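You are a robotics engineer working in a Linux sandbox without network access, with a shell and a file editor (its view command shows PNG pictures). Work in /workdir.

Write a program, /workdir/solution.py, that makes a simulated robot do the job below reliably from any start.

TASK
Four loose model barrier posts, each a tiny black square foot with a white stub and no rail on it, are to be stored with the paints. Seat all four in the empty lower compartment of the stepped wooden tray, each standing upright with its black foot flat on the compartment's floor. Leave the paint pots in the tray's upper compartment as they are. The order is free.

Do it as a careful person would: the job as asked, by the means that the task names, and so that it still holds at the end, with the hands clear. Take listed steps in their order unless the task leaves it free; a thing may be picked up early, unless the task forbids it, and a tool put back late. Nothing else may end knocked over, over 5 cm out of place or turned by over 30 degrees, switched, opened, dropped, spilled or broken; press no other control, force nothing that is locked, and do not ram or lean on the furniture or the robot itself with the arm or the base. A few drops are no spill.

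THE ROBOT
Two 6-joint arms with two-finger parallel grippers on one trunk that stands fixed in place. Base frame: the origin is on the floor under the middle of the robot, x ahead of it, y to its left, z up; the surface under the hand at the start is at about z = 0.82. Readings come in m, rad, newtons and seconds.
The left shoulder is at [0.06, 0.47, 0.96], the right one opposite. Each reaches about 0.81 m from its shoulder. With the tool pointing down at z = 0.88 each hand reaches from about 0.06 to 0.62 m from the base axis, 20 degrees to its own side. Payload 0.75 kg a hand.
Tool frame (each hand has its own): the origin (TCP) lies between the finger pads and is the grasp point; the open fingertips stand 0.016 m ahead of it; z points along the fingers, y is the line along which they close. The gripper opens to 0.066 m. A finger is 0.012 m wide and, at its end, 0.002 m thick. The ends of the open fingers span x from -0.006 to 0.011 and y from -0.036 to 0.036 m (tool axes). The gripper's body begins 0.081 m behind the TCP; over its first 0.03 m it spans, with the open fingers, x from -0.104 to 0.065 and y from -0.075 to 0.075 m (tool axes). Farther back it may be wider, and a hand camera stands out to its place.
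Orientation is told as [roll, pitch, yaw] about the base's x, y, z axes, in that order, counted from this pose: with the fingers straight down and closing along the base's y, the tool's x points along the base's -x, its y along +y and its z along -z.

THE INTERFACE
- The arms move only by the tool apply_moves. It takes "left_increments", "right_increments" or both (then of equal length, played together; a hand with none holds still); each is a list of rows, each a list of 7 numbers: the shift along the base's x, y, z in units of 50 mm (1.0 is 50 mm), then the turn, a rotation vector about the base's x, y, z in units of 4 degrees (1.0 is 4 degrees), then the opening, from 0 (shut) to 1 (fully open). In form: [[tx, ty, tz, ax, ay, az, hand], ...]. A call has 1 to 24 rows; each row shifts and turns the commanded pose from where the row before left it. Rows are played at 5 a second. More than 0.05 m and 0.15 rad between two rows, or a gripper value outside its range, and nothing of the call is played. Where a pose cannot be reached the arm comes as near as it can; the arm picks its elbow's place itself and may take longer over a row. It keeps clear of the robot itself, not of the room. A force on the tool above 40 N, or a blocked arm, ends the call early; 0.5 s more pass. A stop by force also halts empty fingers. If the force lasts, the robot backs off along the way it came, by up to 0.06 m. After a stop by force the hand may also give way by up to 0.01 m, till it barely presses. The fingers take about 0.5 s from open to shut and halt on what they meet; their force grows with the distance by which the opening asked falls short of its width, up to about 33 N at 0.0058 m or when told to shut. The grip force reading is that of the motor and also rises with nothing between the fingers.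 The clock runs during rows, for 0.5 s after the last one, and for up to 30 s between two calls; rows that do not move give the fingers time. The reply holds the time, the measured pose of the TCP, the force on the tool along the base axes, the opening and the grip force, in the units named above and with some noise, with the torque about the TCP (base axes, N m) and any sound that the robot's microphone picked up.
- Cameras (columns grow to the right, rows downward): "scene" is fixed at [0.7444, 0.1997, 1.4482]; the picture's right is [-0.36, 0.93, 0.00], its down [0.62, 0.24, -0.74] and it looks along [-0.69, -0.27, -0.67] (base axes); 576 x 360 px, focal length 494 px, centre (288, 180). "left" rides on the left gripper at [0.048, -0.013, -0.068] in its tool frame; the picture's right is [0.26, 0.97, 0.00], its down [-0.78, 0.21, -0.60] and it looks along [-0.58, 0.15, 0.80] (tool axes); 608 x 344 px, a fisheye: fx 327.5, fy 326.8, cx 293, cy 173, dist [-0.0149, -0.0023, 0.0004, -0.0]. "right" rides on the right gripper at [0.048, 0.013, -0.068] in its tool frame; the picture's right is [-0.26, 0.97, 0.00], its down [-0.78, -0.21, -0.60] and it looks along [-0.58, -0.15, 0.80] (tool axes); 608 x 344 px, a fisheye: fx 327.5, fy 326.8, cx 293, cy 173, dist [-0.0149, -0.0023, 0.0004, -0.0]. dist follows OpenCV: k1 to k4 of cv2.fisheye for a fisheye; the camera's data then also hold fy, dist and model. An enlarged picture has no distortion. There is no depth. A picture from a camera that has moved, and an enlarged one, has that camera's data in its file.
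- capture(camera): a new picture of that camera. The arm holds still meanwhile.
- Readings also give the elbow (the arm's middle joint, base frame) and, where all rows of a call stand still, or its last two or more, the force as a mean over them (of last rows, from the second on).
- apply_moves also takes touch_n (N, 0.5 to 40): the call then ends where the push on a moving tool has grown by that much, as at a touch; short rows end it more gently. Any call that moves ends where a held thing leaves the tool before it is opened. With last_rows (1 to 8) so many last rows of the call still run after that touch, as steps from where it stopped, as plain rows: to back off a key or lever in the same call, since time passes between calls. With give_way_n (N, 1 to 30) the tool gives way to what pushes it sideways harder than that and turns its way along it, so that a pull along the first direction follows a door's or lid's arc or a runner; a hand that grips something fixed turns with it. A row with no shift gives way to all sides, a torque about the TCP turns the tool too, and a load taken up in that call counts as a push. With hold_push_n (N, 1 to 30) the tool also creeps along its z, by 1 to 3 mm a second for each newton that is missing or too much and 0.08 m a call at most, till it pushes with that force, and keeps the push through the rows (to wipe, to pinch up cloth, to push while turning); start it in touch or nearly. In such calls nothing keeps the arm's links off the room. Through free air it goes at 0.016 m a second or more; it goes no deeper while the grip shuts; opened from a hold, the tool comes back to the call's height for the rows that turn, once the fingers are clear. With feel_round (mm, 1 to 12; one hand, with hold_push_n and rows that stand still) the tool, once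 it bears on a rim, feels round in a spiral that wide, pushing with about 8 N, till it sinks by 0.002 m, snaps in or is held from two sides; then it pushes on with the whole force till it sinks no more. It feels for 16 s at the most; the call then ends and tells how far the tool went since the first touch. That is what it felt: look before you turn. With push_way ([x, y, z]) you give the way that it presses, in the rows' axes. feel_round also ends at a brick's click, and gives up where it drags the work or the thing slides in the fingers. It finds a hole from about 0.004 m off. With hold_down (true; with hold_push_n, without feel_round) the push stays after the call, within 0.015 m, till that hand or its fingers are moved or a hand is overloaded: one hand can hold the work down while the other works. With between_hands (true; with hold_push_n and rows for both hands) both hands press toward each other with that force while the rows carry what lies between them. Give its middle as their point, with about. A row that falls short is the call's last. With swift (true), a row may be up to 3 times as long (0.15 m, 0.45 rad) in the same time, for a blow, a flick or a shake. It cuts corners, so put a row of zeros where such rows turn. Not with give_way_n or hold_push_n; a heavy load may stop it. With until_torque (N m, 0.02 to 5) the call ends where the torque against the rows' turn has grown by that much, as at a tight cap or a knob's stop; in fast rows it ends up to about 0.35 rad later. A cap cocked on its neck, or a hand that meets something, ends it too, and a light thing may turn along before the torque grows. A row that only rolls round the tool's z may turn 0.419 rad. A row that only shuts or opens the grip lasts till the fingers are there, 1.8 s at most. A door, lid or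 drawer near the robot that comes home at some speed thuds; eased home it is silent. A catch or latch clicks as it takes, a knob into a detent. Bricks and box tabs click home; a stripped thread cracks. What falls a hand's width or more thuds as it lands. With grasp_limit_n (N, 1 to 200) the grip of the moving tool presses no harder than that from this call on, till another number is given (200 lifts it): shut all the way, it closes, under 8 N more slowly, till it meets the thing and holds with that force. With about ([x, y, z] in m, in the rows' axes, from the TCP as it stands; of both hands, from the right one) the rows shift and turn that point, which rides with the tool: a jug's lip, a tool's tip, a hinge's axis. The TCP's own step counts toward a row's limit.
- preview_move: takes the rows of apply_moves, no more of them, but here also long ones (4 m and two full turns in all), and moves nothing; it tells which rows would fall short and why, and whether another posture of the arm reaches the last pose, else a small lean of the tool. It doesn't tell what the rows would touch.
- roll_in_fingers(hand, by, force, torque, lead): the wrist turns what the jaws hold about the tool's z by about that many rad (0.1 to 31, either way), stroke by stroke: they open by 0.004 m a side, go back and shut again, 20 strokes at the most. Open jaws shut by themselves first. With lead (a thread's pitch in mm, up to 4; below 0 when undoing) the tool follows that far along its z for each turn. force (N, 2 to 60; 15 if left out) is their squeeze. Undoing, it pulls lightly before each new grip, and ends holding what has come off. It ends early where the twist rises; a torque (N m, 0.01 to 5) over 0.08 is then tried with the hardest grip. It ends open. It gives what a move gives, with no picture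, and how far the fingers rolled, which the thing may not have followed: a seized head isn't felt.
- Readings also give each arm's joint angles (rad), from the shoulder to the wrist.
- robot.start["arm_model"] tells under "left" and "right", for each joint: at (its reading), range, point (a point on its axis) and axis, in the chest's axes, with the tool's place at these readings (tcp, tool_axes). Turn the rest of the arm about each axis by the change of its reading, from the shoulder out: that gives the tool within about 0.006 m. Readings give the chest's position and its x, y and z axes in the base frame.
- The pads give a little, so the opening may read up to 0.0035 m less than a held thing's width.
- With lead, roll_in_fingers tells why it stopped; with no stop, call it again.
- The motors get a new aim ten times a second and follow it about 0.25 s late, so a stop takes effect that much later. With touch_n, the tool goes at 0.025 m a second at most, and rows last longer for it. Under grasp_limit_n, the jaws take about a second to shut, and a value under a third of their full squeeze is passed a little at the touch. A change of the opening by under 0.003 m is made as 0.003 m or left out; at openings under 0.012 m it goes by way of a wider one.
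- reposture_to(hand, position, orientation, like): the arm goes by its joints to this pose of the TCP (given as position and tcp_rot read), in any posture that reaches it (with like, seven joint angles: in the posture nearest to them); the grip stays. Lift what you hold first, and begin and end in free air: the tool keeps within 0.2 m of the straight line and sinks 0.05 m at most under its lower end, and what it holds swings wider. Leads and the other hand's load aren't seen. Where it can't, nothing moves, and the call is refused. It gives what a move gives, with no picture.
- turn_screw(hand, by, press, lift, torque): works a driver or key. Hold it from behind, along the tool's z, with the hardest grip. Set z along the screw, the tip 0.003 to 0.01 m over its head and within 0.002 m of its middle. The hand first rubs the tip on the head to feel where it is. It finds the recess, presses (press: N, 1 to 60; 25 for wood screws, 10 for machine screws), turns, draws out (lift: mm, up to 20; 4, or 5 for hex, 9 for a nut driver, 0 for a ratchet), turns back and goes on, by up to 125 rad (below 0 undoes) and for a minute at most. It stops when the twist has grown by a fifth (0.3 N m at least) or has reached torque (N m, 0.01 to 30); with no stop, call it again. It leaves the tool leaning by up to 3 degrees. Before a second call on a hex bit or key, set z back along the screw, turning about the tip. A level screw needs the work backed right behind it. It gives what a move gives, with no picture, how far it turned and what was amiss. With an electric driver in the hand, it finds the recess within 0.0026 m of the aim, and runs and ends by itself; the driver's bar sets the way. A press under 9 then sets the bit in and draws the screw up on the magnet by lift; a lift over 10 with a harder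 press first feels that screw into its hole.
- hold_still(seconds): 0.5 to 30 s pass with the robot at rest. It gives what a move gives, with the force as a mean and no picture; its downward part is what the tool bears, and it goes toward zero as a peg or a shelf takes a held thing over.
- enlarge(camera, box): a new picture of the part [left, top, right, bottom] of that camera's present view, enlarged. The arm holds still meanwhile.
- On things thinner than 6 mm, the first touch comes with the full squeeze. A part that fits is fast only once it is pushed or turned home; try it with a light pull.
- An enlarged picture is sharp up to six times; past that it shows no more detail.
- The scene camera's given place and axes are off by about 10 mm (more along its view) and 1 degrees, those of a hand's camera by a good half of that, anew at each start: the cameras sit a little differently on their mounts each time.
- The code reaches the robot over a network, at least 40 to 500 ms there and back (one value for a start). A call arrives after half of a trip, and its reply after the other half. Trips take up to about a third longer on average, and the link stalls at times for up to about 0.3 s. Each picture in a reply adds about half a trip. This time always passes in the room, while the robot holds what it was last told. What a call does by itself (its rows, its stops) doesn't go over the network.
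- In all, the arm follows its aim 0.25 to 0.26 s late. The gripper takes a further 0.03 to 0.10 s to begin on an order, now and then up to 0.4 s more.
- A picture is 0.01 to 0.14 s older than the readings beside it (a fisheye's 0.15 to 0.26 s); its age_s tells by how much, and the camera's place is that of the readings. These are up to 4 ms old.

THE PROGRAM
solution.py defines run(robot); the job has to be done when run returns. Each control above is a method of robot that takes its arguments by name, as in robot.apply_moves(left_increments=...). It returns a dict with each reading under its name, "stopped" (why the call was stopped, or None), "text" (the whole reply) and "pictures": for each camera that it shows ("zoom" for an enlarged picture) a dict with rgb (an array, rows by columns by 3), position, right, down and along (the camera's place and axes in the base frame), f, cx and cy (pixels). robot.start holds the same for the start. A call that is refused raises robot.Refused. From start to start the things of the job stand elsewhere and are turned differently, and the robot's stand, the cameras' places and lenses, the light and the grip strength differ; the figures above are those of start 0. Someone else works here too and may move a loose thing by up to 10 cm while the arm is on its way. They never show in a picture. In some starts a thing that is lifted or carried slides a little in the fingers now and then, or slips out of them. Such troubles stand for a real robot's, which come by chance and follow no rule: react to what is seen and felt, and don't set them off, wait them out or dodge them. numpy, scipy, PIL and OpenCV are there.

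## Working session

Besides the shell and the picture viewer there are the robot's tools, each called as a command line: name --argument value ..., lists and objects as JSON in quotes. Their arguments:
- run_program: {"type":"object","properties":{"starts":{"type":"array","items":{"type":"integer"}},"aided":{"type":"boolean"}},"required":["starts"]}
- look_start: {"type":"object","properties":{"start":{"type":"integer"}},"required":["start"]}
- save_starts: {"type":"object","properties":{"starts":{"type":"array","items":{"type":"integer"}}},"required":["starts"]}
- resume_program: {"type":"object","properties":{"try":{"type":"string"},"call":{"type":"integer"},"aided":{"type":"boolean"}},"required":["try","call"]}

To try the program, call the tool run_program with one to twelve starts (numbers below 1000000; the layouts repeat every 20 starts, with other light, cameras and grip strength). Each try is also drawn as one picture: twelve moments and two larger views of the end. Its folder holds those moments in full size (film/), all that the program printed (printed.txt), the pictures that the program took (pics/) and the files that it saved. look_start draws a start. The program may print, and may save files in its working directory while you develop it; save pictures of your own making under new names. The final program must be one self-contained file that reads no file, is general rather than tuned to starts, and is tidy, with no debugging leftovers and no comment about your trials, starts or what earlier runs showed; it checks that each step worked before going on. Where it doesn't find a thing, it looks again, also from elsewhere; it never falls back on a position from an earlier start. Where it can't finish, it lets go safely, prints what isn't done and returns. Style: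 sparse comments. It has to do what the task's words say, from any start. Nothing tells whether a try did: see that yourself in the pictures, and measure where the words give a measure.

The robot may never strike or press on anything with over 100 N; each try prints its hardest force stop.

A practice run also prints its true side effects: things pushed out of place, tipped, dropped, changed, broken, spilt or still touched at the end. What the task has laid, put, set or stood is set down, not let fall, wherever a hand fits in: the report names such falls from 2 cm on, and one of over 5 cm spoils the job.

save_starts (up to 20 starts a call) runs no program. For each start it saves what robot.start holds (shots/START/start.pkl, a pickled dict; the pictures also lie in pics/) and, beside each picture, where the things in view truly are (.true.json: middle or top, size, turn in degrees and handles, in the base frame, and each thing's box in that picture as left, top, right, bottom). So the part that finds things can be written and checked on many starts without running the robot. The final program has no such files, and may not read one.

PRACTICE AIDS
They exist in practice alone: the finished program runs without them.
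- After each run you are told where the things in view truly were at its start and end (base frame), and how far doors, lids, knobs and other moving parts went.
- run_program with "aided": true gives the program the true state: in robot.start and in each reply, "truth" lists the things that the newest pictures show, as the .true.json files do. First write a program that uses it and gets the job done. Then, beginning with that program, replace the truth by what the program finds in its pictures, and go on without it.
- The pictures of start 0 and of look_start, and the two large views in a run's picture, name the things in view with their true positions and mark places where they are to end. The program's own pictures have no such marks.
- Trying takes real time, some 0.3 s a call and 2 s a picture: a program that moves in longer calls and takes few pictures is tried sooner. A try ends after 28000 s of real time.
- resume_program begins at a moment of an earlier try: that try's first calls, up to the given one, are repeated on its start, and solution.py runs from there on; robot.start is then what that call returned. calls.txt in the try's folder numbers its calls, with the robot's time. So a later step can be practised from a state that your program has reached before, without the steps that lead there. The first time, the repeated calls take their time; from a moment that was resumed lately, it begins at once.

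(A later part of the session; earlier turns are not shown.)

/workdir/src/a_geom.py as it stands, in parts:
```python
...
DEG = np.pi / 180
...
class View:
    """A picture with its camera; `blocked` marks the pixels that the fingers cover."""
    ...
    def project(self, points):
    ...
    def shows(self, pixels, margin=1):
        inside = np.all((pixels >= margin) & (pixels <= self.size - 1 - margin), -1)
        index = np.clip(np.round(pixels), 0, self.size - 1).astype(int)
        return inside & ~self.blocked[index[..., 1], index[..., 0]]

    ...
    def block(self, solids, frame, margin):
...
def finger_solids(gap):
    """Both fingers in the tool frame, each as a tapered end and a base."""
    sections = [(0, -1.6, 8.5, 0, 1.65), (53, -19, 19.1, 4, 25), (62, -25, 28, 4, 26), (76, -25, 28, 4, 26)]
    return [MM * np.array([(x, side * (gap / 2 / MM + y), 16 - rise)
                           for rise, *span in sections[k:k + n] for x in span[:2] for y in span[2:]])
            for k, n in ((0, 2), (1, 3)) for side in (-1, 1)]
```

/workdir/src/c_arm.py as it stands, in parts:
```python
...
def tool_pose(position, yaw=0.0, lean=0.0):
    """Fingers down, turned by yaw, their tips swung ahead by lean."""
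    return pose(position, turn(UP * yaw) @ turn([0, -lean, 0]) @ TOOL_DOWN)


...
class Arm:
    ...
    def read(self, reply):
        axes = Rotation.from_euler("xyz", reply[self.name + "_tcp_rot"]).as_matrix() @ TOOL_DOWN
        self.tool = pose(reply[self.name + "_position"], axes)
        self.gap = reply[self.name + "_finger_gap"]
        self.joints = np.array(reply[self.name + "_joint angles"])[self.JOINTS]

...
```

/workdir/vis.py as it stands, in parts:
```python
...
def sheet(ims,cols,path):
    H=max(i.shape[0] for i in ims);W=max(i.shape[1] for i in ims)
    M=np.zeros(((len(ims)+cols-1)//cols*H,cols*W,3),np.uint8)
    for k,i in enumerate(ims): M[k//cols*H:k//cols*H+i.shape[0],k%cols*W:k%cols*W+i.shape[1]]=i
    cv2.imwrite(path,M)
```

```bash
cd /workdir && cat src/b_find.py src/c_arm.py e4.py vis.py mont.py
```

```text
def finger_model(gap):
    dark = (0.2, 0.17, 0.1)
    model = Model([(corners, dark, dark) for corners in finger_solids(gap)[:2]], 0.8 * MM)
    near_tip = model.points[:, 2] > -6 * MM
    model.points, model.tangents = model.points[near_tip], model.tangents[near_tip]
    return model


def post_model():
    plate, white = ((0.08, 0.15, 0.3), (0.12, 0.12, 0.08)), ((0.95, 1.15, 1.55), (0.7, 0.78, 1.0))
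    rivet, stub = (0.8, 0.9, 1.15), (3.2, 18.6)
    solids = [(frustum((0, 0), (13.79, 11.86), (0, 3.2), 4), *plate),
              (block_of((-0.8, 0.8), (-4.6, 4.6), stub), *white)]
    solids += [(block_of((-2.9, 2.9), (4.6 * s, 5.64 * s), stub), *white) for s in (-1, 1)]
    solids += [(frustum(at, (1.4, 0.8), (3.2, 4.2), 8), rivet, rivet)
               for at in itertools.product((-6.3, 6.3), repeat=2)]
    return Model(solids, 1 * MM)


def tray_model():
    """Origin under the middle; x leads from the lower compartment to the pots."""
    wood, unknown = ((1.03, 1.0, 0.85), (0.75, 0.62, 0.38)), (np.nan,) * 3
    inner = (-135.2, 135.2)
    solids = [(block_of((-55, 0.5), inner, (0, 4.1)), (0.95, 0.92, 0.78), wood[1]),
              (block_of((-55, -51.2), inner, (4.1, 15.4)), *wood),
              (block_of((0.5, 4.2), inner, (4.1, 49)), *wood),
              (block_of((4.2, 51.2), inner, (0, 40)), wood[1], wood[1]),
              (block_of((51.2, 55), inner, (0, 64.7)), *wood)]
    for s in (-1, 1):
        solids += [(block_of((-55, 0.5), (135.2 * s, 139 * s), (0, 24.6)), *wood),
                   (block_of((0.5, 55), (135.2 * s, 139 * s), (0, 64.7)), *wood)]
    for centre in LIDS / MM:
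        solids += [(frustum(centre, (17, 17), (40, 82), 12), unknown, unknown),
                   (frustum(centre, (16, 16), (82, centre[2]), 16), (0.2, 0.26, 0.4), (0.13, 0.13, 0.13))]
    return Model(solids, 4 * MM)


LIDS = MM * np.array([(27.5, y, 93) for y in (-104, -52, 0, 52, 104)])
POST, TRAY = post_model(), tray_model()
POST_MIDDLE = np.array([0, 0, 7 * MM])
FLOOR_Z = 4.1 * MM
AREA = ((0.12, 0.72), (-0.5, 0.5))


# ---------------------------------------------------------------- finding things

def level_map(view, z, cell):
    """The picture laid out on the level z: its colours, where it is seen, and the cells' places."""
    grid = np.stack(np.meshgrid(*(np.arange(*span, cell) for span in AREA), [z], indexing="ij"), -1)[:, :, 0]
    pixels = view.project(grid)
    return sample(view.rgb / table_colour(view), pixels), view.shows(pixels), grid


def peaks_of(score, window, least):
    cells = np.argwhere((score == maximum_filter(score, window)) & (score > least))
    return sorted(map(tuple, cells), key=lambda cell: -score[cell])


def fit_tray(view, prior, leeway, pivot=None):
    """The tray's frame near the prior, or None."""
    fits = [refine(view, TRAY, start, prior, leeway, (8, 5, 3, 2.5), pivot)
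            for start in search(view, TRAY, prior, leeway, pivot)[:3]]
    frame, share, found = max(fits, key=lambda fit: fit[1], default=(None, 0, 0))
    return frame if share > 0.5 and found > 70 else None


def find_tray(view, leeway, pivot=None):
    """Looks for the row of dark lids, then fits the whole tray there."""
    cell = 2 * MM
    colours, seen, grid = level_map(view, TABLE_Z + LIDS[0, 2], cell)
    dark = np.where(seen, np.clip((0.55 - colours[..., 0]) / 0.25, 0, 1), 0.3).astype(np.float32)
    spots = cv2.GaussianBlur(dark, (0, 0), 8 * MM / cell) - cv2.GaussianBlur(dark, (0, 0), 20 * MM / cell)
    yaws = np.arange(-60, 61, 3) * DEG
    cells = np.stack(np.meshgrid(*map(np.arange, spots.shape), indexing="ij")[::-1], -1)
    scores = []
    for yaw in yaws:
        along = np.array([np.cos(yaw), -np.sin(yaw)]) * 26 * MM / cell
        scores.append(sum(sample(spots, cells + k * along) * (-0.8 if k % 2 else 1) for k in range(-5, 6)))
    for k, row, column in peaks_of(np.array(scores), (9, 15, 15), 0.1)[:5]:
        axes = turn(UP * yaws[k])
        frame = fit_tray(view, pose(grid[row, column] - axes @ LIDS[2], axes), leeway, pivot)
        if frame is not None:
            return frame
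    return None


def post_spots(view, level=TABLE_Z):
    """Places that look like a small dark and white thing on a plain ground, best first."""
    cell = 1.5 * MM
    colours, seen, grid = level_map(view, level + 6 * MM, cell)
    colours[~seen] = 1
    ground = cv2.medianBlur(np.clip(colours * 120, 0, 255).astype(np.uint8), 41) / np.float32(120)
    odd = np.clip(np.abs(colours - ground).sum(2) / 0.8, 0, 1)
    odd = np.maximum(odd, np.clip((colours[..., 2] - colours[..., 0]) / 0.25, 0, 1) * (ground[..., 0] > 0.6))
    blob = cv2.GaussianBlur(odd, (0, 0), 7 * MM / cell) - cv2.GaussianBlur(odd, (0, 0), 16 * MM / cell)
    near = np.ones((17, 17), np.uint8)
    dark = cv2.erode(colours[..., 0], near) < 0.45
    white = cv2.dilate(np.where(colours[..., 2] > 1.12 * colours[..., 0], colours[..., 2], 0), near) > 0.7
    return [grid[at] for at in peaks_of(np.where(seen, blob, 0), 15, 0.17) if dark[at] and white[at]]


def resting_poses(lying):
    """The post's possible frames on level ground, with its middle over the origin."""
    if lying:
        leans = [turn(np.array(lean) * DEG) for lean in ((102.5, 0, 0), (0, 110.2, 0))]
        attitudes = [turn(UP * yaw * DEG) @ lean for lean in leans for yaw in range(0, 360, 15)]
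    else:
        attitudes = [turn(UP * yaw * DEG) for yaw in range(0, 180, 10)]
    return [pose(np.r_[-(axes @ POST_MIDDLE)[:2], -(POST.corners @ axes[2]).min()], axes) for axes in attitudes]


def facing(view, point, size, cell):
    """An undistorted cut of the view round the point, in colours relative to the table's."""
    along = unit(point - view.eye)
    right = unit(np.cross(view.axes[1], along))
    cut = View(dict(rgb=np.zeros((size, size, 3)), position=view.eye, right=right, down=np.cross(along, right),
                    along=along, f=np.linalg.norm(point - view.eye) / cell, cx=size / 2, cy=size / 2))
    cut.grid = cut.rays(np.stack(np.meshgrid(np.arange(size), np.arange(size)), -1))
    pixels = view.project(view.eye + cut.grid)
    cut.rgb = sample(view.blurred(0.4 * cell * view.pixels_per_metre(point)), pixels) / table_colour(view)
    cut.rgb[~view.shows(pixels)] = 1
    return cut


def match_post(view, point, radius, ground):
    """The resting post that best matches the picture near the point: (frame, likeness)."""
    cell, size = 0.6 * MM, 60
    middle = point + POST_MIDDLE
    wide, small = facing(view, middle, size + 2 * int(radius / cell) + 10, cell), facing(view, middle, size, cell)
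    blur = max(0.8, 0.6 / (cell * view.pixels_per_metre(point)))
    best = (None, -1.0)
    for lying in (False, True):
        for rest in resting_poses(lying):
            frame = pose(point, ground) @ rest
            drawn = POST.cast(frame, view.eye, small.grid.reshape(-1, 3))[1].reshape(size, size, 3)
            drawn = cv2.GaussianBlur(drawn.astype(np.float32), (0, 0), blur)
            for side in (size - 6, size, size + 6):
                scores = cv2.matchTemplate(wide.rgb, cv2.resize(drawn, (side, side)), cv2.TM_CCOEFF_NORMED)
                _, likeness, _, corner = cv2.minMaxLoc(scores)
                if likeness > best[1]:
                    ray = wide.rays(np.array(corner) + (side - 1) / 2)
                    found = view.eye + ray * np.linalg.norm(middle - view.eye) * size / side
                    best = (pose(found - middle) @ frame, likeness)
        if best[1] > 0.85:
            break
    return best


def fit_post(view, start, leeway):
    """The post's frame from its edges in a close picture, or None."""
    reaches = np.maximum(np.array([2.0, 1.4, 1.0, 0.7, 0.5, 0.4]) * MM * view.pixels_per_metre(start[:3, 3]), 2.5)
    frame, share, found = refine(view, POST, start, start, leeway, reaches)
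    return frame if share > 0.55 and found > 60 else None


# ---------------------------------------------------------------- arms

class Trouble(Exception):
    """A step did not work out."""


def tool_pose(position, yaw=0.0, lean=0.0):
    """Fingers down, turned by yaw, their tips swung ahead by lean."""
    return pose(position, turn(UP * yaw) @ turn([0, -lean, 0]) @ TOOL_DOWN)


def raised(frame, height):
    return pose(UP * height) @ frame


def line_of(start, goal, stride):
    step = step_between(start, goal)
    count = int(max(1, np.ceil(np.linalg.norm(step[:3]) / stride), np.ceil(np.linalg.norm(step[3:]) / (4 * stride))))
    return [nudged(start, step * k / count) for k in range(1, count + 1)]


class Arm:
    JOINTS = [0, 1, 3, 4, 5, 6]
    PLAY = np.array([3.0, 18.0, 8.0, 3.0, 4.0, 3.0]) * 1e-3  # how far each joint trails its command
    OPEN = 0.066
    FRAME = np.array([608, 344])

    def __init__(self, robot, name):
        self.robot, self.name = robot, name
        self.side = 1 if name == "left" else -1
        model = robot.start["arm_model"][name]
        chest = pose(robot.start["chest position"], np.array(robot.start["chest axes"]).T)
        self.home, self.limits = (np.array(model[key])[self.JOINTS] for key in ("at", "range"))
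        self.points = carry(chest, np.array(model["point"])[self.JOINTS])
        self.axes = unit(np.array(model["axis"])[self.JOINTS]) @ chest[:3, :3].T
        self.rest = chest @ pose(model["tcp"], Rotation.from_matrix(np.array(model["tool_axes"]).T).as_matrix())
        self.lead = np.zeros(6)
        self.opening = 1.0
        self.read(robot.start)
        self.lens = View(robot.start["pictures"][name])
        self.mount = inverse(self.tool) @ pose(self.lens.eye, self.lens.axes.T)
        self.mount_error = np.eye(4)

    def read(self, reply):
        axes = Rotation.from_euler("xyz", reply[self.name + "_tcp_rot"]).as_matrix() @ TOOL_DOWN
        self.tool = pose(reply[self.name + "_position"], axes)
        self.gap = reply[self.name + "_finger_gap"]
        self.joints = np.array(reply[self.name + "_joint angles"])[self.JOINTS]

    def forward(self, joints):
        """Tool pose, Jacobian and the points on the joints' axes."""
        frame, axes, points = np.eye(4), [], []
        for axis, point, rotation in zip(self.axes, self.points, turn(self.axes * (joints - self.home)[:, None])):
            axes.append(frame[:3, :3] @ axis)
            points.append(carry(frame, point))
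            frame = frame @ pose(point - rotation @ point, rotation)
        frame = frame @ self.rest
        return frame, np.c_[np.cross(axes, frame[:3, 3] - np.array(points)), axes].T, points

    def solve(self, goal, joints):
        for _ in range(40):
            frame, jacobian, _ = self.forward(joints)
            error = step_between(frame, goal)
            if np.abs(error).max() < 1e-5:
                return joints
            change = np.linalg.solve(jacobian.T @ jacobian + 1e-5 * np.eye(6), jacobian.T @ error)
            joints = joints + change * min(1, 0.4 / np.abs(change).max())
        return None

    def play(self, rows, **options):
        """Plays rows of (shift, turn); the opening asked for goes with each."""
        for first in range(0, len(rows), 24):
            batch = [[*map(float, np.r_[row[:3] / 0.05, row[3:] / (4 * DEG)]), self.opening]
                     for row in rows[first:first + 24]]
            reply = self.robot.apply_moves(**{self.name + "_increments": batch}, **options)
            self.read(reply)
            if reply["stopped"]:
                self.lead[:] = 0
                raise Trouble(f"the {self.name} arm was stopped: {reply['stopped']}")

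    def move(self, *goals, stride=0.025):
        """Straight lines through the goals, with each joint's friction taken up as it reverses."""
        joints, lead = self.solve(self.tool, self.joints), self.lead
        if joints is None:
            joints = self.joints
        command, rows, last = self.forward(joints + lead)[0], [], self.tool
        for goal in goals:
            for waypoint in line_of(last, goal, stride):
                following = self.solve(waypoint, joints)
                if following is None:
                    raise Trouble(f"the {self.name} arm cannot reach")
                lead = np.clip(lead + 20 * (following - joints), -self.PLAY, self.PLAY)
                joints, aim = following, self.forward(following + lead)[0]
                rows.append(step_between(command, aim))
                command = aim
            last = goal
        parts = [int(np.ceil(max(np.linalg.norm(row[:3]) / 0.045, np.linalg.norm(row[3:]) / 0.14, 1))) for row in rows]
        self.play([row / n for row, n in zip(rows, parts) for _ in range(n)] + [np.zeros(6)])
        reached = self.solve(self.tool, self.joints)
        self.lead = lead if reached is None else np.clip(joints + lead - reached, -self.PLAY, self.PLAY)

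    def settle(self, goal, within=0.8 * MM, stride=0.012):
        for _ in range(4):
            self.move(goal, stride=stride)
            error = step_between(self.tool, goal)
            if np.linalg.norm(error[:3]) < within and np.linalg.norm(error[3:]) < 1.2 * DEG:
                break

    def set_gap(self, gap, **options):
        self.opening = float(np.clip(gap / self.OPEN, 0, 1))
        self.play([np.zeros(6)] * 2, **options)

    def look(self, point=None, radius=0.03, masked=True):
        """The whole picture, or an enlargement round a point, in the frame of the arm's readings."""
        if point is None:
            picture = self.robot.capture(camera=self.name)["pictures"][self.name]
        else:
            camera = self.tool @ self.mount_error @ self.mount
            self.lens.eye, self.lens.axes = camera[:3, 3], camera[:3, :3].T
            half = np.clip(radius * self.lens.pixels_per_metre(point), 40, 165)
            middle = np.clip(self.lens.project(point), half, self.FRAME - half)
            box = [int(v) for v in np.r_[middle - half, middle + half]]
            picture = self.robot.enlarge(camera=self.name, box=box)["pictures"]["zoom"]
        view = View(picture)
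        self.tool = pose(view.eye, view.axes.T) @ inverse(self.mount)
        camera = self.tool @ self.mount_error @ self.mount
        view.eye, view.axes = camera[:3, 3], camera[:3, :3].T
        if masked:
            view.block(finger_solids(self.gap), self.tool, 0.008)
        return view

    def calibrate(self):
        """Finds where the camera really sits from the open fingertips in its picture."""
        view = self.look(carry(self.tool, TIP), 0.046, masked=False)
        fingers, leeway, tip = finger_model(self.gap), spread(5 * MM, 0.4 * DEG), carry(self.tool, TIP)
        fits = [refine(view, fingers, start, self.tool, leeway, (12, 8, 5, 3, 3), tip)
                for start in search(view, fingers, self.tool, leeway, tip)]
        seen, share, _ = max(fits, key=lambda fit: fit[1], default=(None, 0, 0))
        print("calib", self.name, round(share, 2), None if seen is None else step_between(np.eye(4), inverse(seen) @ self.tool) * 1e3)  # DEBUG
        if share > 0.7:
            self.mount_error = inverse(seen) @ self.tool @ self.mount_error
        return share > 0.7


TIP = np.array([3.5, 0, 16]) * MM

import pickle
def run(robot):
    np.set_printoptions(precision=2,suppress=True,linewidth=200)
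    arms=[Arm(robot,n) for n in('left','right')]
    log=[];mv=[]
    def keep(a,v,tag): 
        log.append(dict(tag=tag,name=a.name if a else 'scene',pic=dict(rgb=v.rgb.astype(np.uint8),position=v.eye,right=v.axes[0],down=v.axes[1],along=v.axes[2],f=v.focal[0],fy=v.focal[1],cx=v.centre[0]+.5,cy=v.centre[1]+.5,dist=v.dist,model='fisheye' if v.dist is not None else ''),tool=a.tool if a else None,gap=a.gap if a else None,joints=a.joints if a else None))
    for a in arms: a.move(tool_pose([0.2,0.33*a.side,1.06],0,-12*DEG))
    keep(None,View(robot.capture(camera='scene')['pictures']['scene']),'scene')
    for a in arms:
        for k,(p,yaw,lean) in enumerate([([0.24,0.24,1.04],-10,-14),([0.24,0.08,1.04],-10,-14)]):
            g=tool_pose(np.array(p)*[1,a.side,1],yaw*DEG*a.side,lean*DEG); a.move(g)
            print(a.name,step_between(a.tool,g)*1e3,a.lead*1e3)
            if k==0: a.calibrate()
            keep(a,a.look(),'survey%d'%k)
        rng=np.random.default_rng(0); g0=tool_pose([0.33,0.08*a.side,0.97],0,15*DEG); a.move(g0); E=[]
        for i in range(12):
            g=nudged(g0,rng.normal(size=6)*spread(0.003,0.02)); q0=a.solve(a.tool,a.joints); l0=a.lead.copy(); a.move(g); q1=a.solve(a.tool,a.joints)
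            mv.append((a.name,q0,l0,a.solve(g,q0),q1)); E.append(step_between(a.tool,g)*1e3)
        print('rms',np.sqrt(np.mean(np.square(E),0)))
        a.move(tool_pose([0.2,0.33*a.side,1.06],0,-12*DEG))
    pickle.dump((log,mv),open('log.pkl','wb'))
import sys,pickle,json,glob,os
import numpy as np, cv2
np.set_printoptions(precision=4,suppress=True,linewidth=200)
def loadpic(path):
    p=json.load(open(path[:-4]+'.json')); p['rgb']=cv2.imread(path)[:,:,::-1].copy(); return p
def overlay(S,view,items,scale=1,block=True):
    im=np.clip(view.rgb[:,:,::-1],0,255).astype(np.uint8).copy()
    if block: im[view.blocked]=im[view.blocked]//2+np.array([70,0,0],np.uint8)
    im=cv2.resize(im,None,fx=scale,fy=scale,interpolation=cv2.INTER_CUBIC)
    for model,fr,col in items:
        pts,_,_=model.edges(view,fr)
        for u in (view.project(S.carry(fr,pts))+0.5)*scale-0.5:
            cv2.circle(im,(int(round(u[0]*4)),int(round(u[1]*4))),4,col,-1,cv2.LINE_AA,2)
    return im
def sheet(ims,cols,path):
    H=max(i.shape[0] for i in ims);W=max(i.shape[1] for i in ims)
    M=np.zeros(((len(ims)+cols-1)//cols*H,cols*W,3),np.uint8)
    for k,i in enumerate(ims): M[k//cols*H:k//cols*H+i.shape[0],k%cols*W:k%cols*W+i.shape[1]]=i
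    cv2.imwrite(path,M)
import sys,cv2,numpy as np
out,cols=sys.argv[1],int(sys.argv[2]); fs=sys.argv[3:]
ims=[cv2.imread(f) for f in fs]
H=max(i.shape[0] for i in ims);W=max(i.shape[1] for i in ims)
rows=(len(ims)+cols-1)//cols
M=np.zeros((rows*H,cols*W,3),np.uint8)
for k,(i,f) in enumerate(zip(ims,fs)):
    i=i.copy();cv2.putText(i,f.split('/')[-1][:-4],(4,16),0,0.5,(0,255,255),1)
    M[k//cols*H:k//cols*H+i.shape[0],k%cols*W:k%cols*W+i.shape[1]]=i
cv2.imwrite(out,M)
```

```bash
cd /workdir && cat > v1.py <<'EOF'
import pickle,cv2,numpy as np,sys
from vis import sheet
ims=[]
for r in sys.argv[1:]:
    log,mv=pickle.load(open(f'runs/{r}/log.pkl','rb'))
    for e in log:
        im=e['pic']['rgb'][:,:,::-1].copy(); cv2.putText(im,e['name']+' '+e['tag'],(4,16),0,0.5,(0,255,255),1); ims.append(im)
sheet(ims,3,'pics/v1.png')
EOF
python3 v1.py 007_start12 007_start19
```

```text
(no output)
```

View /workdir/pics/v1.png

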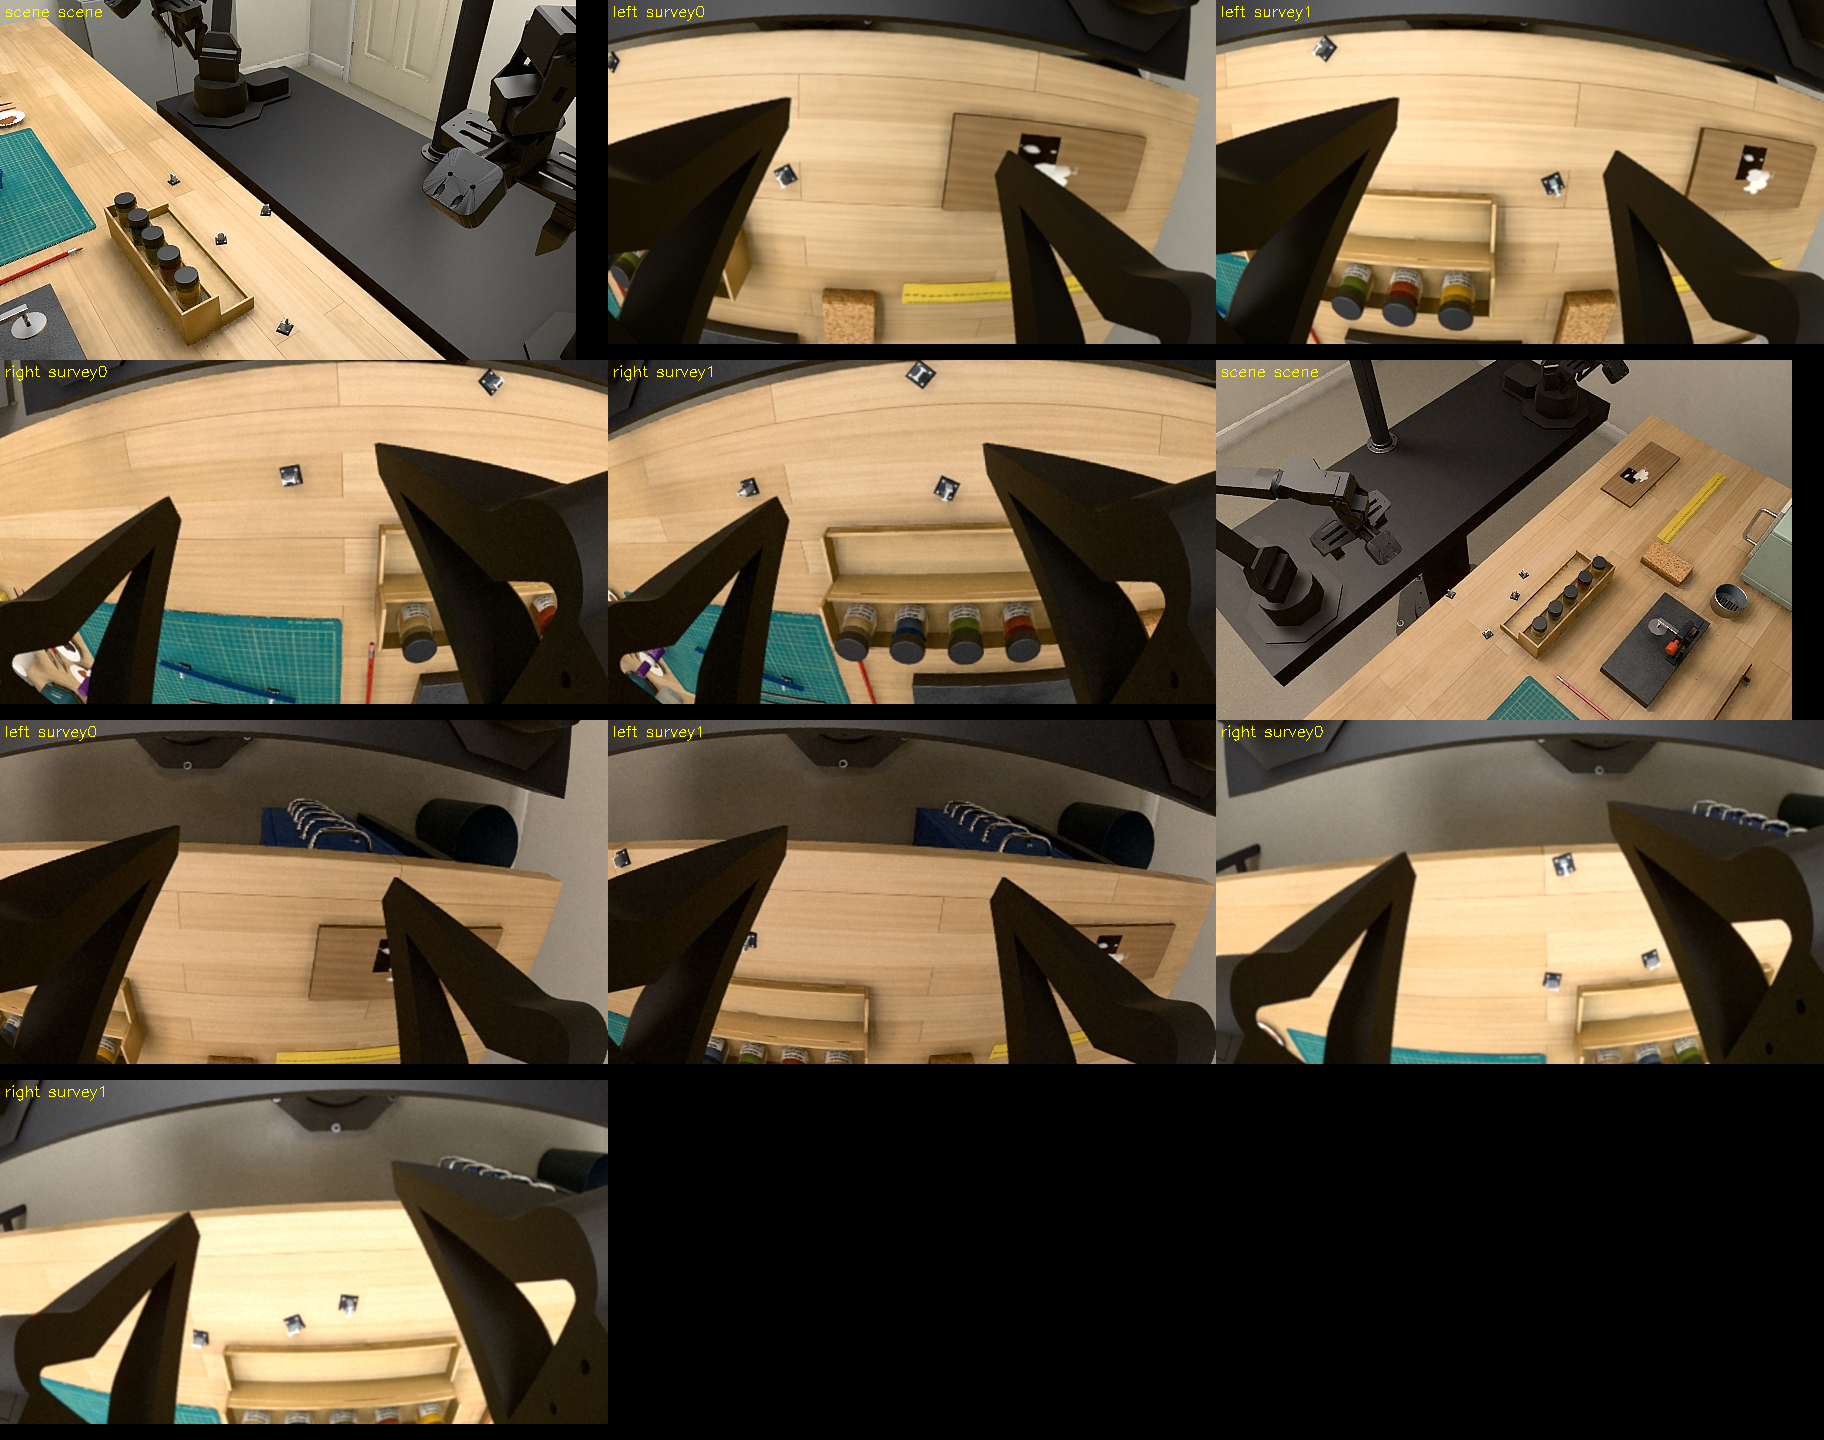

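```bash
cd /workdir && cat > q1.py <<'EOF'
import pickle,json,numpy as np,glob
np.set_printoptions(precision=3,suppress=True,linewidth=200)
s=pickle.load(open('shots/0/start.pkl','rb'))
for n in('left','right'):
    m=s['arm_model'][n]
    for k in m: print(n,k,np.array(m[k]).tolist())
t=json.load(open(glob.glob('shots/0/pics/*scene.true.json')[0]))
print(json.dumps(t)[:1500])
for k in range(20):
    s=pickle.load(open(f'shots/{k}/start.pkl','rb'))
    print(k,s['chest position'],s['left_position'],s['right_position'],s['arm_model']['left']['point'][1])
EOF
python3 q1.py; cat t_find.py | head -30
```

```text
left at [1.05418, 0.29199, 0.0, 1.16571, 0.00087, 1.69437, 1.05069]
left range [[-3.05433, 3.05433], [-1.81514, 1.22173], [0.0, 0.0], [0.03491, 3.10669], [-3.05433, 3.05433], [-1.8326, 2.19911], [-3.05433, 3.05433]]
left point [[0.06, 0.47, -0.048], [0.06, 0.47, 0.0], [0.06, 0.47, 0.0], [0.1308, 0.3453, 0.2702], [0.229, 0.1726, 0.2928], [0.2781, 0.0862, 0.304], [0.2774, 0.0871, 0.1993]]
left axis [[0.0, 0.0, -1.0], [0.8695, 0.494, 0.0], [0.0, 0.0, 0.0], [0.8695, 0.494, 0.0], [-0.4908, 0.8639, -0.1129], [0.8695, 0.4939, -0.0009], [0.0059, -0.0086, 0.9999]]
left slides [False, False, False, False, False, False, False]
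left tcp [0.277, 0.0879, 0.1043]
left tool_axes [[-1.0, 0.0028, 0.0051], [0.0028, 1.0, 0.0086], [-0.0051, 0.0086, -1.0]]
right at [0.85957, 0.02845, 0.0, 1.31563, 0.00192, 1.80694, 0.85765]
right range [[-3.05433, 3.05433], [-1.81514, 1.22173], [0.0, 0.0], [0.03491, 3.10669], [-3.05433, 3.05433], [-1.8326, 2.19911], [-3.05433, 3.05433]]
right point [[0.06, -0.47, -0.0481], [0.06, -0.47, 0.0], [0.06, -0.47, 0.0], [0.1044, -0.4184, 0.2982], [0.2317, -0.2708, 0.3431], [0.2953, -0.197, 0.3656], [0.2945, -0.1976, 0.2608]]
right axis [[0.0, 0.0, 1.0], [-0.7575, 0.6528, 0.0], [0.0, 0.0, 0.0], [-0.7575, 0.6528, 0.0], [0.6361, 0.7382, 0.2246], [-0.7578, 0.6525, 0.0019], [-0.0076, -0.006, -1.0]]
right slides [False, False, False, False, False, False, False]
right tcp [0.2938, -0.1982, 0.1658]
right tool_axes [[-1.0, -0.0015, 0.0069], [-0.0016, 1.0, -0.006], [-0.0068, -0.006, -1.0]]
{"time_s": 0.0, "things": [{"name": "barrier post", "centre": [0.347, 0.171, 0.829], "size": [0.02, 0.02, 0.019], "yaw": 13.0, "tilt": 0, "foot_top_z": [0.82, 0.839], "box": [357, 329, 370, 345]}, {"name": "paint rack front row", "top": [0.374, 0.0, 0.824], "size": [0.26, 0.048], "yaw": -90.0}, {"name": "barrier post", "centre": [0.26, -0.092, 0.829], "size": [0.02, 0.02, 0.019], "yaw": -123.0, "tilt": 0, "foot_top_z": [0.82, 0.839], "box": [222, 237, 236, 252]}, {"name": "barrier post", "centre": [0.206, -0.06, 0.829], "size": [0.02, 0.02, 0.019], "yaw": -53.0, "tilt": 0, "foot_top_z": [0.82, 0.839], "box": [252, 220, 265, 235]}, {"name": "barrier post", "centre": [0.277, -0.132, 0.829], "size": [0.02, 0.02, 0.019], "yaw": -88.0, "tilt": 0, "foot_top_z": [0.82, 0.839], "box": [196, 237, 211, 252]}, {"name": "yellow ochre pot lid", "centre": [0.428, 0.104, 0.908], "size": [0.032, 0.032, 0.011], "yaw": -100.0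, "tilt": 0, "foot_top_z": [0.902, 0.913], "box": [291, 323, 317, 349]}, {"name": "red oxide pot lid", "centre": [0.428, 0.052, 0.908], "size": [0.032, 0.032, 0.011], "yaw": -93.0, "tilt": 0, "foot_top_z": [0.902, 0.913], "box": [254, 310, 279, 336]}, {"name": "moss green pot lid", "centre": [0.428, 0.0, 0.908], "size": [0.032, 0.032, 0.011], "yaw": -86.0, "tilt": 0, "foot_top_z": [0.902, 0.913], "box": [218, 298, 243, 323]}, {"name": "yellow ochre paint pot", "centre": [0.428, 0.104, 0.885], "size": [0.034, 0.034, 0.05], "yaw": -100.0, "tilt": 0, "foot_top_z": [0.86, 0.91
0 [-0.0001, -0.0001, 0.9602] [0.2771, 0.0879, 1.0645] [0.2939, -0.1982, 1.1257] [0.06, 0.47, 0.0]
1 [-0.0001, 0.0001, 0.9599] [0.3324, 0.1228, 1.0359] [0.3688, -0.198, 1.0363] [0.06, 0.47, 0.0]
2 [0.0001, 0.0002, 0.9601] [0.27, 0.1068, 1.103] [0.3524, -0.2261, 1.0572] [0.06, 0.47, 0.0]
3 [-0.0, 0.0001, 0.9601] [0.3296, 0.1307, 1.0577] [0.3416, -0.0925, 1.0346] [0.06, 0.47, 0.0]
4 [0.0, -0.0, 0.9598] [0.3688, 0.2899, 1.1096] [0.2851, -0.0534, 1.0724] [0.06, 0.47, 0.0]
5 [0.0001, -0.0, 0.9601] [0.3362, 0.1117, 1.0348] [0.2607, -0.1263, 1.0827] [0.06, 0.47, 0.0]
6 [0.0, 0.0001, 0.9601] [0.4412, 0.3631, 1.0633] [0.3521, -0.038, 1.0349] [0.06, 0.47, 0.0]
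7 [-0.0, -0.0002, 0.9602] [0.2698, 0.1079, 1.0735] [0.3278, -0.1336, 1.036] [0.06, 0.47, 0.0]
8 [-0.0001, -0.0002, 0.96] [0.3235, 0.1432, 1.0646] [0.342, -0.0931, 1.035] [0.06, 0.47, 0.0]
9 [-0.0, 0.0, 0.96] [0.3148, 0.1636, 1.036] [0.2753, -0.0928, 1.0915] [0.06, 0.47, 0.0]
10 [-0.0001, -0.0001, 0.96] [0.3341, 0.1182, 1.0361] [0.3382, -0.1044, 1.0355] [0.06, 0.47, 0.0]
11 [0.0002, 0.0002, 0.9599] [0.3295, 0.1297, 1.0355] [0.3314, -0.1253, 1.0359] [0.06, 0.47, 0.0]
12 [0.0001, 0.0001, 0.9599] [0.2879, 0.0388, 1.0779] [0.3094, -0.1718, 1.1019] [0.06, 0.47, 0.0]
13 [0.0001, -0.0, 0.96] [0.3653, 0.2046, 1.0357] [0.3195, -0.152, 1.0571] [0.06, 0.47, 0.0]
14 [-0.0, 0.0, 0.9598] [0.2746, 0.0936, 1.0921] [0.3646, -0.2063, 1.0361] [0.06, 0.47, 0.0]
15 [0.0, -0.0, 0.9601] [0.36, 0.2131, 1.0366] [0.3509, -0.0501, 1.0341] [0.06, 0.47, 0.0]
16 [0.0002, 0.0001, 0.96] [0.4233, 0.3032, 1.0362] [0.3464, -0.0716, 1.0349] [0.06, 0.47, 0.0]
17 [-0.0001, 0.0001, 0.9601] [0.3067, 0.1779, 1.0755] [0.3352, -0.114, 1.0353] [0.06, 0.47, 0.0]
18 [0.0001, -0.0001, 0.9601] [0.3275, 0.1357, 1.0361] [0.2655, -0.1174, 1.0682] [0.06, 0.47, 0.0]
19 [-0.0002, -0.0001, 0.96] [0.3507, 0.0504, 1.035] [0.2885, -0.2057, 1.1317] [0.06, 0.47, 0.0]
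from vis import *
import time
cat=lambda *f:''.join(open('src/'+x).read() for x in f)
import types; S=types.ModuleType('S'); exec(cat('a_geom.py','b_find.py'),S.__dict__); globals().update({k:v for k,v in S.__dict__.items() if not k.startswith('__')})
def truth(s,root='shots'):
    posts={};tray=None
    for c in ['scene','left','right']:
        for t in json.load(open(f'{root}/{s}/pics/000_{c}.true.json'))['things']:
            if t['name']=='barrier post': posts[tuple(t['centre'])]=t['yaw']
            if t['name']=='paint rack front row': tray=np.array(t['top'])+[0.0255,0,-0.004]
    return posts,tray
if __name__=='__main__':
  for s in map(int,sys.argv[1:]) if len(sys.argv)>1 else range(20):
    d=pickle.load(open(f'shots/{s}/start.pkl','rb')); posts,tr=truth(s)
    v=View(d['pictures']['scene'])
    t0=time.time(); f=find_tray(v,spread(0.008,[0.5*DEG,0.5*DEG,2*DEG])); t1=time.time()
    print(s,'tray',None if f is None else ((f[:3,3]-tr)*1e3).round(1),None if f is None else (np.degrees(turn_vector(f[:3,:3])).round(1),np.round(refine(v,TRAY,f,f,spread(0.008,0.01),[2.5])[1:],2)),round(t1-t0,1))
    out=[]
    for p in post_spots(v):
        p=p-[0,0,0.006]; fr,lk=match_post(v,p,0.008,np.eye(3))
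        P=np.array(list(posts)); k=np.linalg.norm(P[:,:2]-p[:2],axis=1).argmin(); e=np.linalg.norm(P[k,:2]-p[:2])
        out.append(f'OK{k} {lk:.2f} e{e*1e3:.0f} y{(np.degrees(heading(fr))-list(posts.values())[k]+90)%180-90:.0f}{" LY" if tilt(fr)>1 else ""}' if e<0.03 else f'x({p[0]:.2f},{p[1]:.2f}) {lk:.2f}')
    print('    ',' | '.join(out),round(time.time()-t1,1))
```

```bash
cd /workdir && cat > q2.py <<'EOF'
import pickle,numpy as np,cv2,types
from vis import *
S=types.ModuleType('S'); exec(open('src/a_geom.py').read(),S.__dict__)
ims=[]
for k in (0,3,12,16,19,7):
    s=pickle.load(open(f'shots/{k}/start.pkl','rb')); v=S.View(s['pictures']['scene'])
    im=np.clip(v.rgb[:,:,::-1]*1.3,0,255).astype(np.uint8).copy()
    for (x,z,c) in((0.16,0.84,(0,0,255)),(0.18,0.82,(0,255,0))):
        for u in v.project(np.array([[x,y,z] for y in np.arange(-.6,.6,.02)])): cv2.circle(im,(int(u[0]),int(u[1])),1,c,-1)
    ims.append(im)
sheet(ims,3,'pics/q2.png')
EOF
python3 q2.py
```

```text
(no output)
```

View /workdir/pics/q2.png

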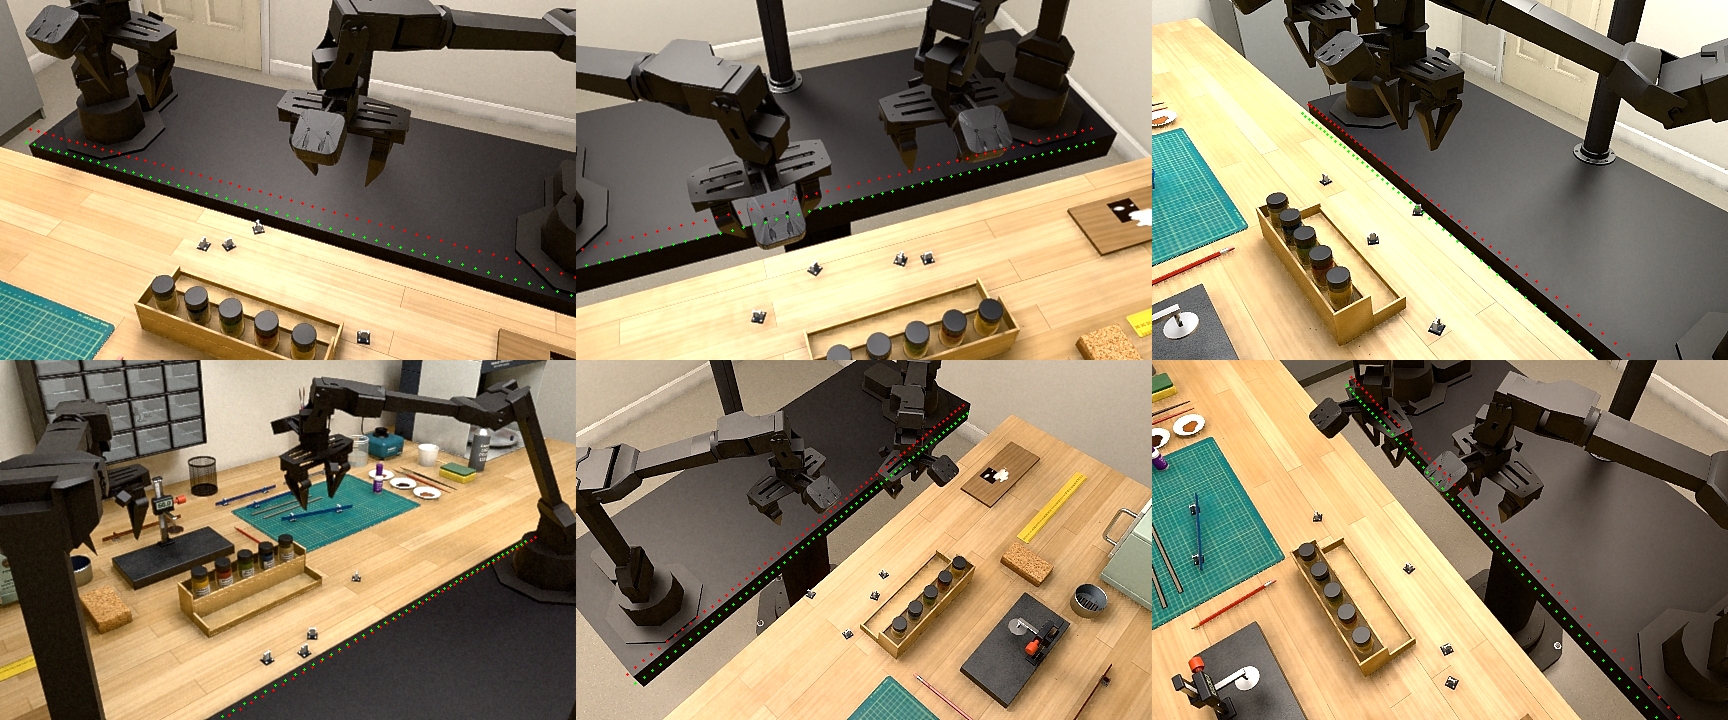

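```bash
cd /workdir && cat > q3.py <<'EOF'
import pickle,numpy as np,cv2,types
from vis import *
S=types.ModuleType('S'); exec(''.join(open('src/'+x).read() for x in('a_geom.py','b_find.py','c_arm.py')),S.__dict__); globals().update({k:v for k,v in S.__dict__.items() if not k.startswith('__')})
s=pickle.load(open('shots/0/start.pkl','rb'))
class R: start=s
arms=[Arm(R,n) for n in('left','right')]
def cover(poses,gap=0.066):
    g=np.stack(np.meshgrid(np.arange(.1,.7,.003),np.arange(-.5,.5,.003),[.825],indexing='ij'),-1)[:,:,0]
    im=np.zeros(g.shape[:2]+(3,),np.uint8)
    for a in arms:
        for p,yaw,lean in poses:
            T=tool_pose(np.array(p)*[1,a.side,1],yaw*DEG*a.side,lean*DEG)
            w=T[:3,3]-0.2*T[:3,2]
            if a.side==1: print(p,yaw,lean,'reach',np.linalg.norm(w-a.points[1]).round(3))
            v=View(s['pictures'][a.name]); c=T@a.mount; v.eye,v.axes=c[:3,3],c[:3,:3].T
            v.block(finger_solids(gap),T,0.05)
            im[...,0 if a.side==1 else 2]+=(v.shows(v.project(g),15)*80).astype(np.uint8)
    px=lambda x,y:(int((y+.5)/.003),int((x-.1)/.003))
    cv2.rectangle(im,px(.2,-.27),px(.46,.30),(0,255,0),1); cv2.rectangle(im,px(.395,-.139),px(.505,.139),(255,255,255),1)
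    return cv2.resize(im,None,fx=1.6,fy=1.6)
sheet([cover([([0.26,0.05,1.06],-10,-5)]),
cover([([0.26,0.05,1.06],-10,-5),([0.28,0.22,1.06],-10,-5)]),
cover([([0.26,0.05,1.06],-10,-5),([0.28,0.22,1.06],-10,-5),([0.36,0.33,1.06],-10,-5),([0.2,0.14,1.06],0,-15)]),
cover([([0.36,0.15,1.10],0,0)]),
cover([([0.36,0.15,1.10],0,0)],0.0),
cover([([0.26,0.06,1.06],-10,-5),([0.36,0.2,1.10],-10,-10)]),
],3,'pics/q3.png')
EOF
python3 q3.py
```

```text
[0.26, 0.05, 1.06] -10 -5 reach 0.562
[0.26, 0.05, 1.06] -10 -5 reach 0.562
[0.28, 0.22, 1.06] -10 -5 reach 0.458
[0.26, 0.05, 1.06] -10 -5 reach 0.562
[0.28, 0.22, 1.06] -10 -5 reach 0.458
[0.36, 0.33, 1.06] -10 -5 reach 0.459
[0.2, 0.14, 1.06] 0 -15 reach 0.481
[0.36, 0.15, 1.1] 0 0 reach 0.555
[0.36, 0.15, 1.1] 0 0 reach 0.555
[0.26, 0.06, 1.06] -10 -5 reach 0.554
[0.36, 0.2, 1.1] -10 -10 reach 0.549
```

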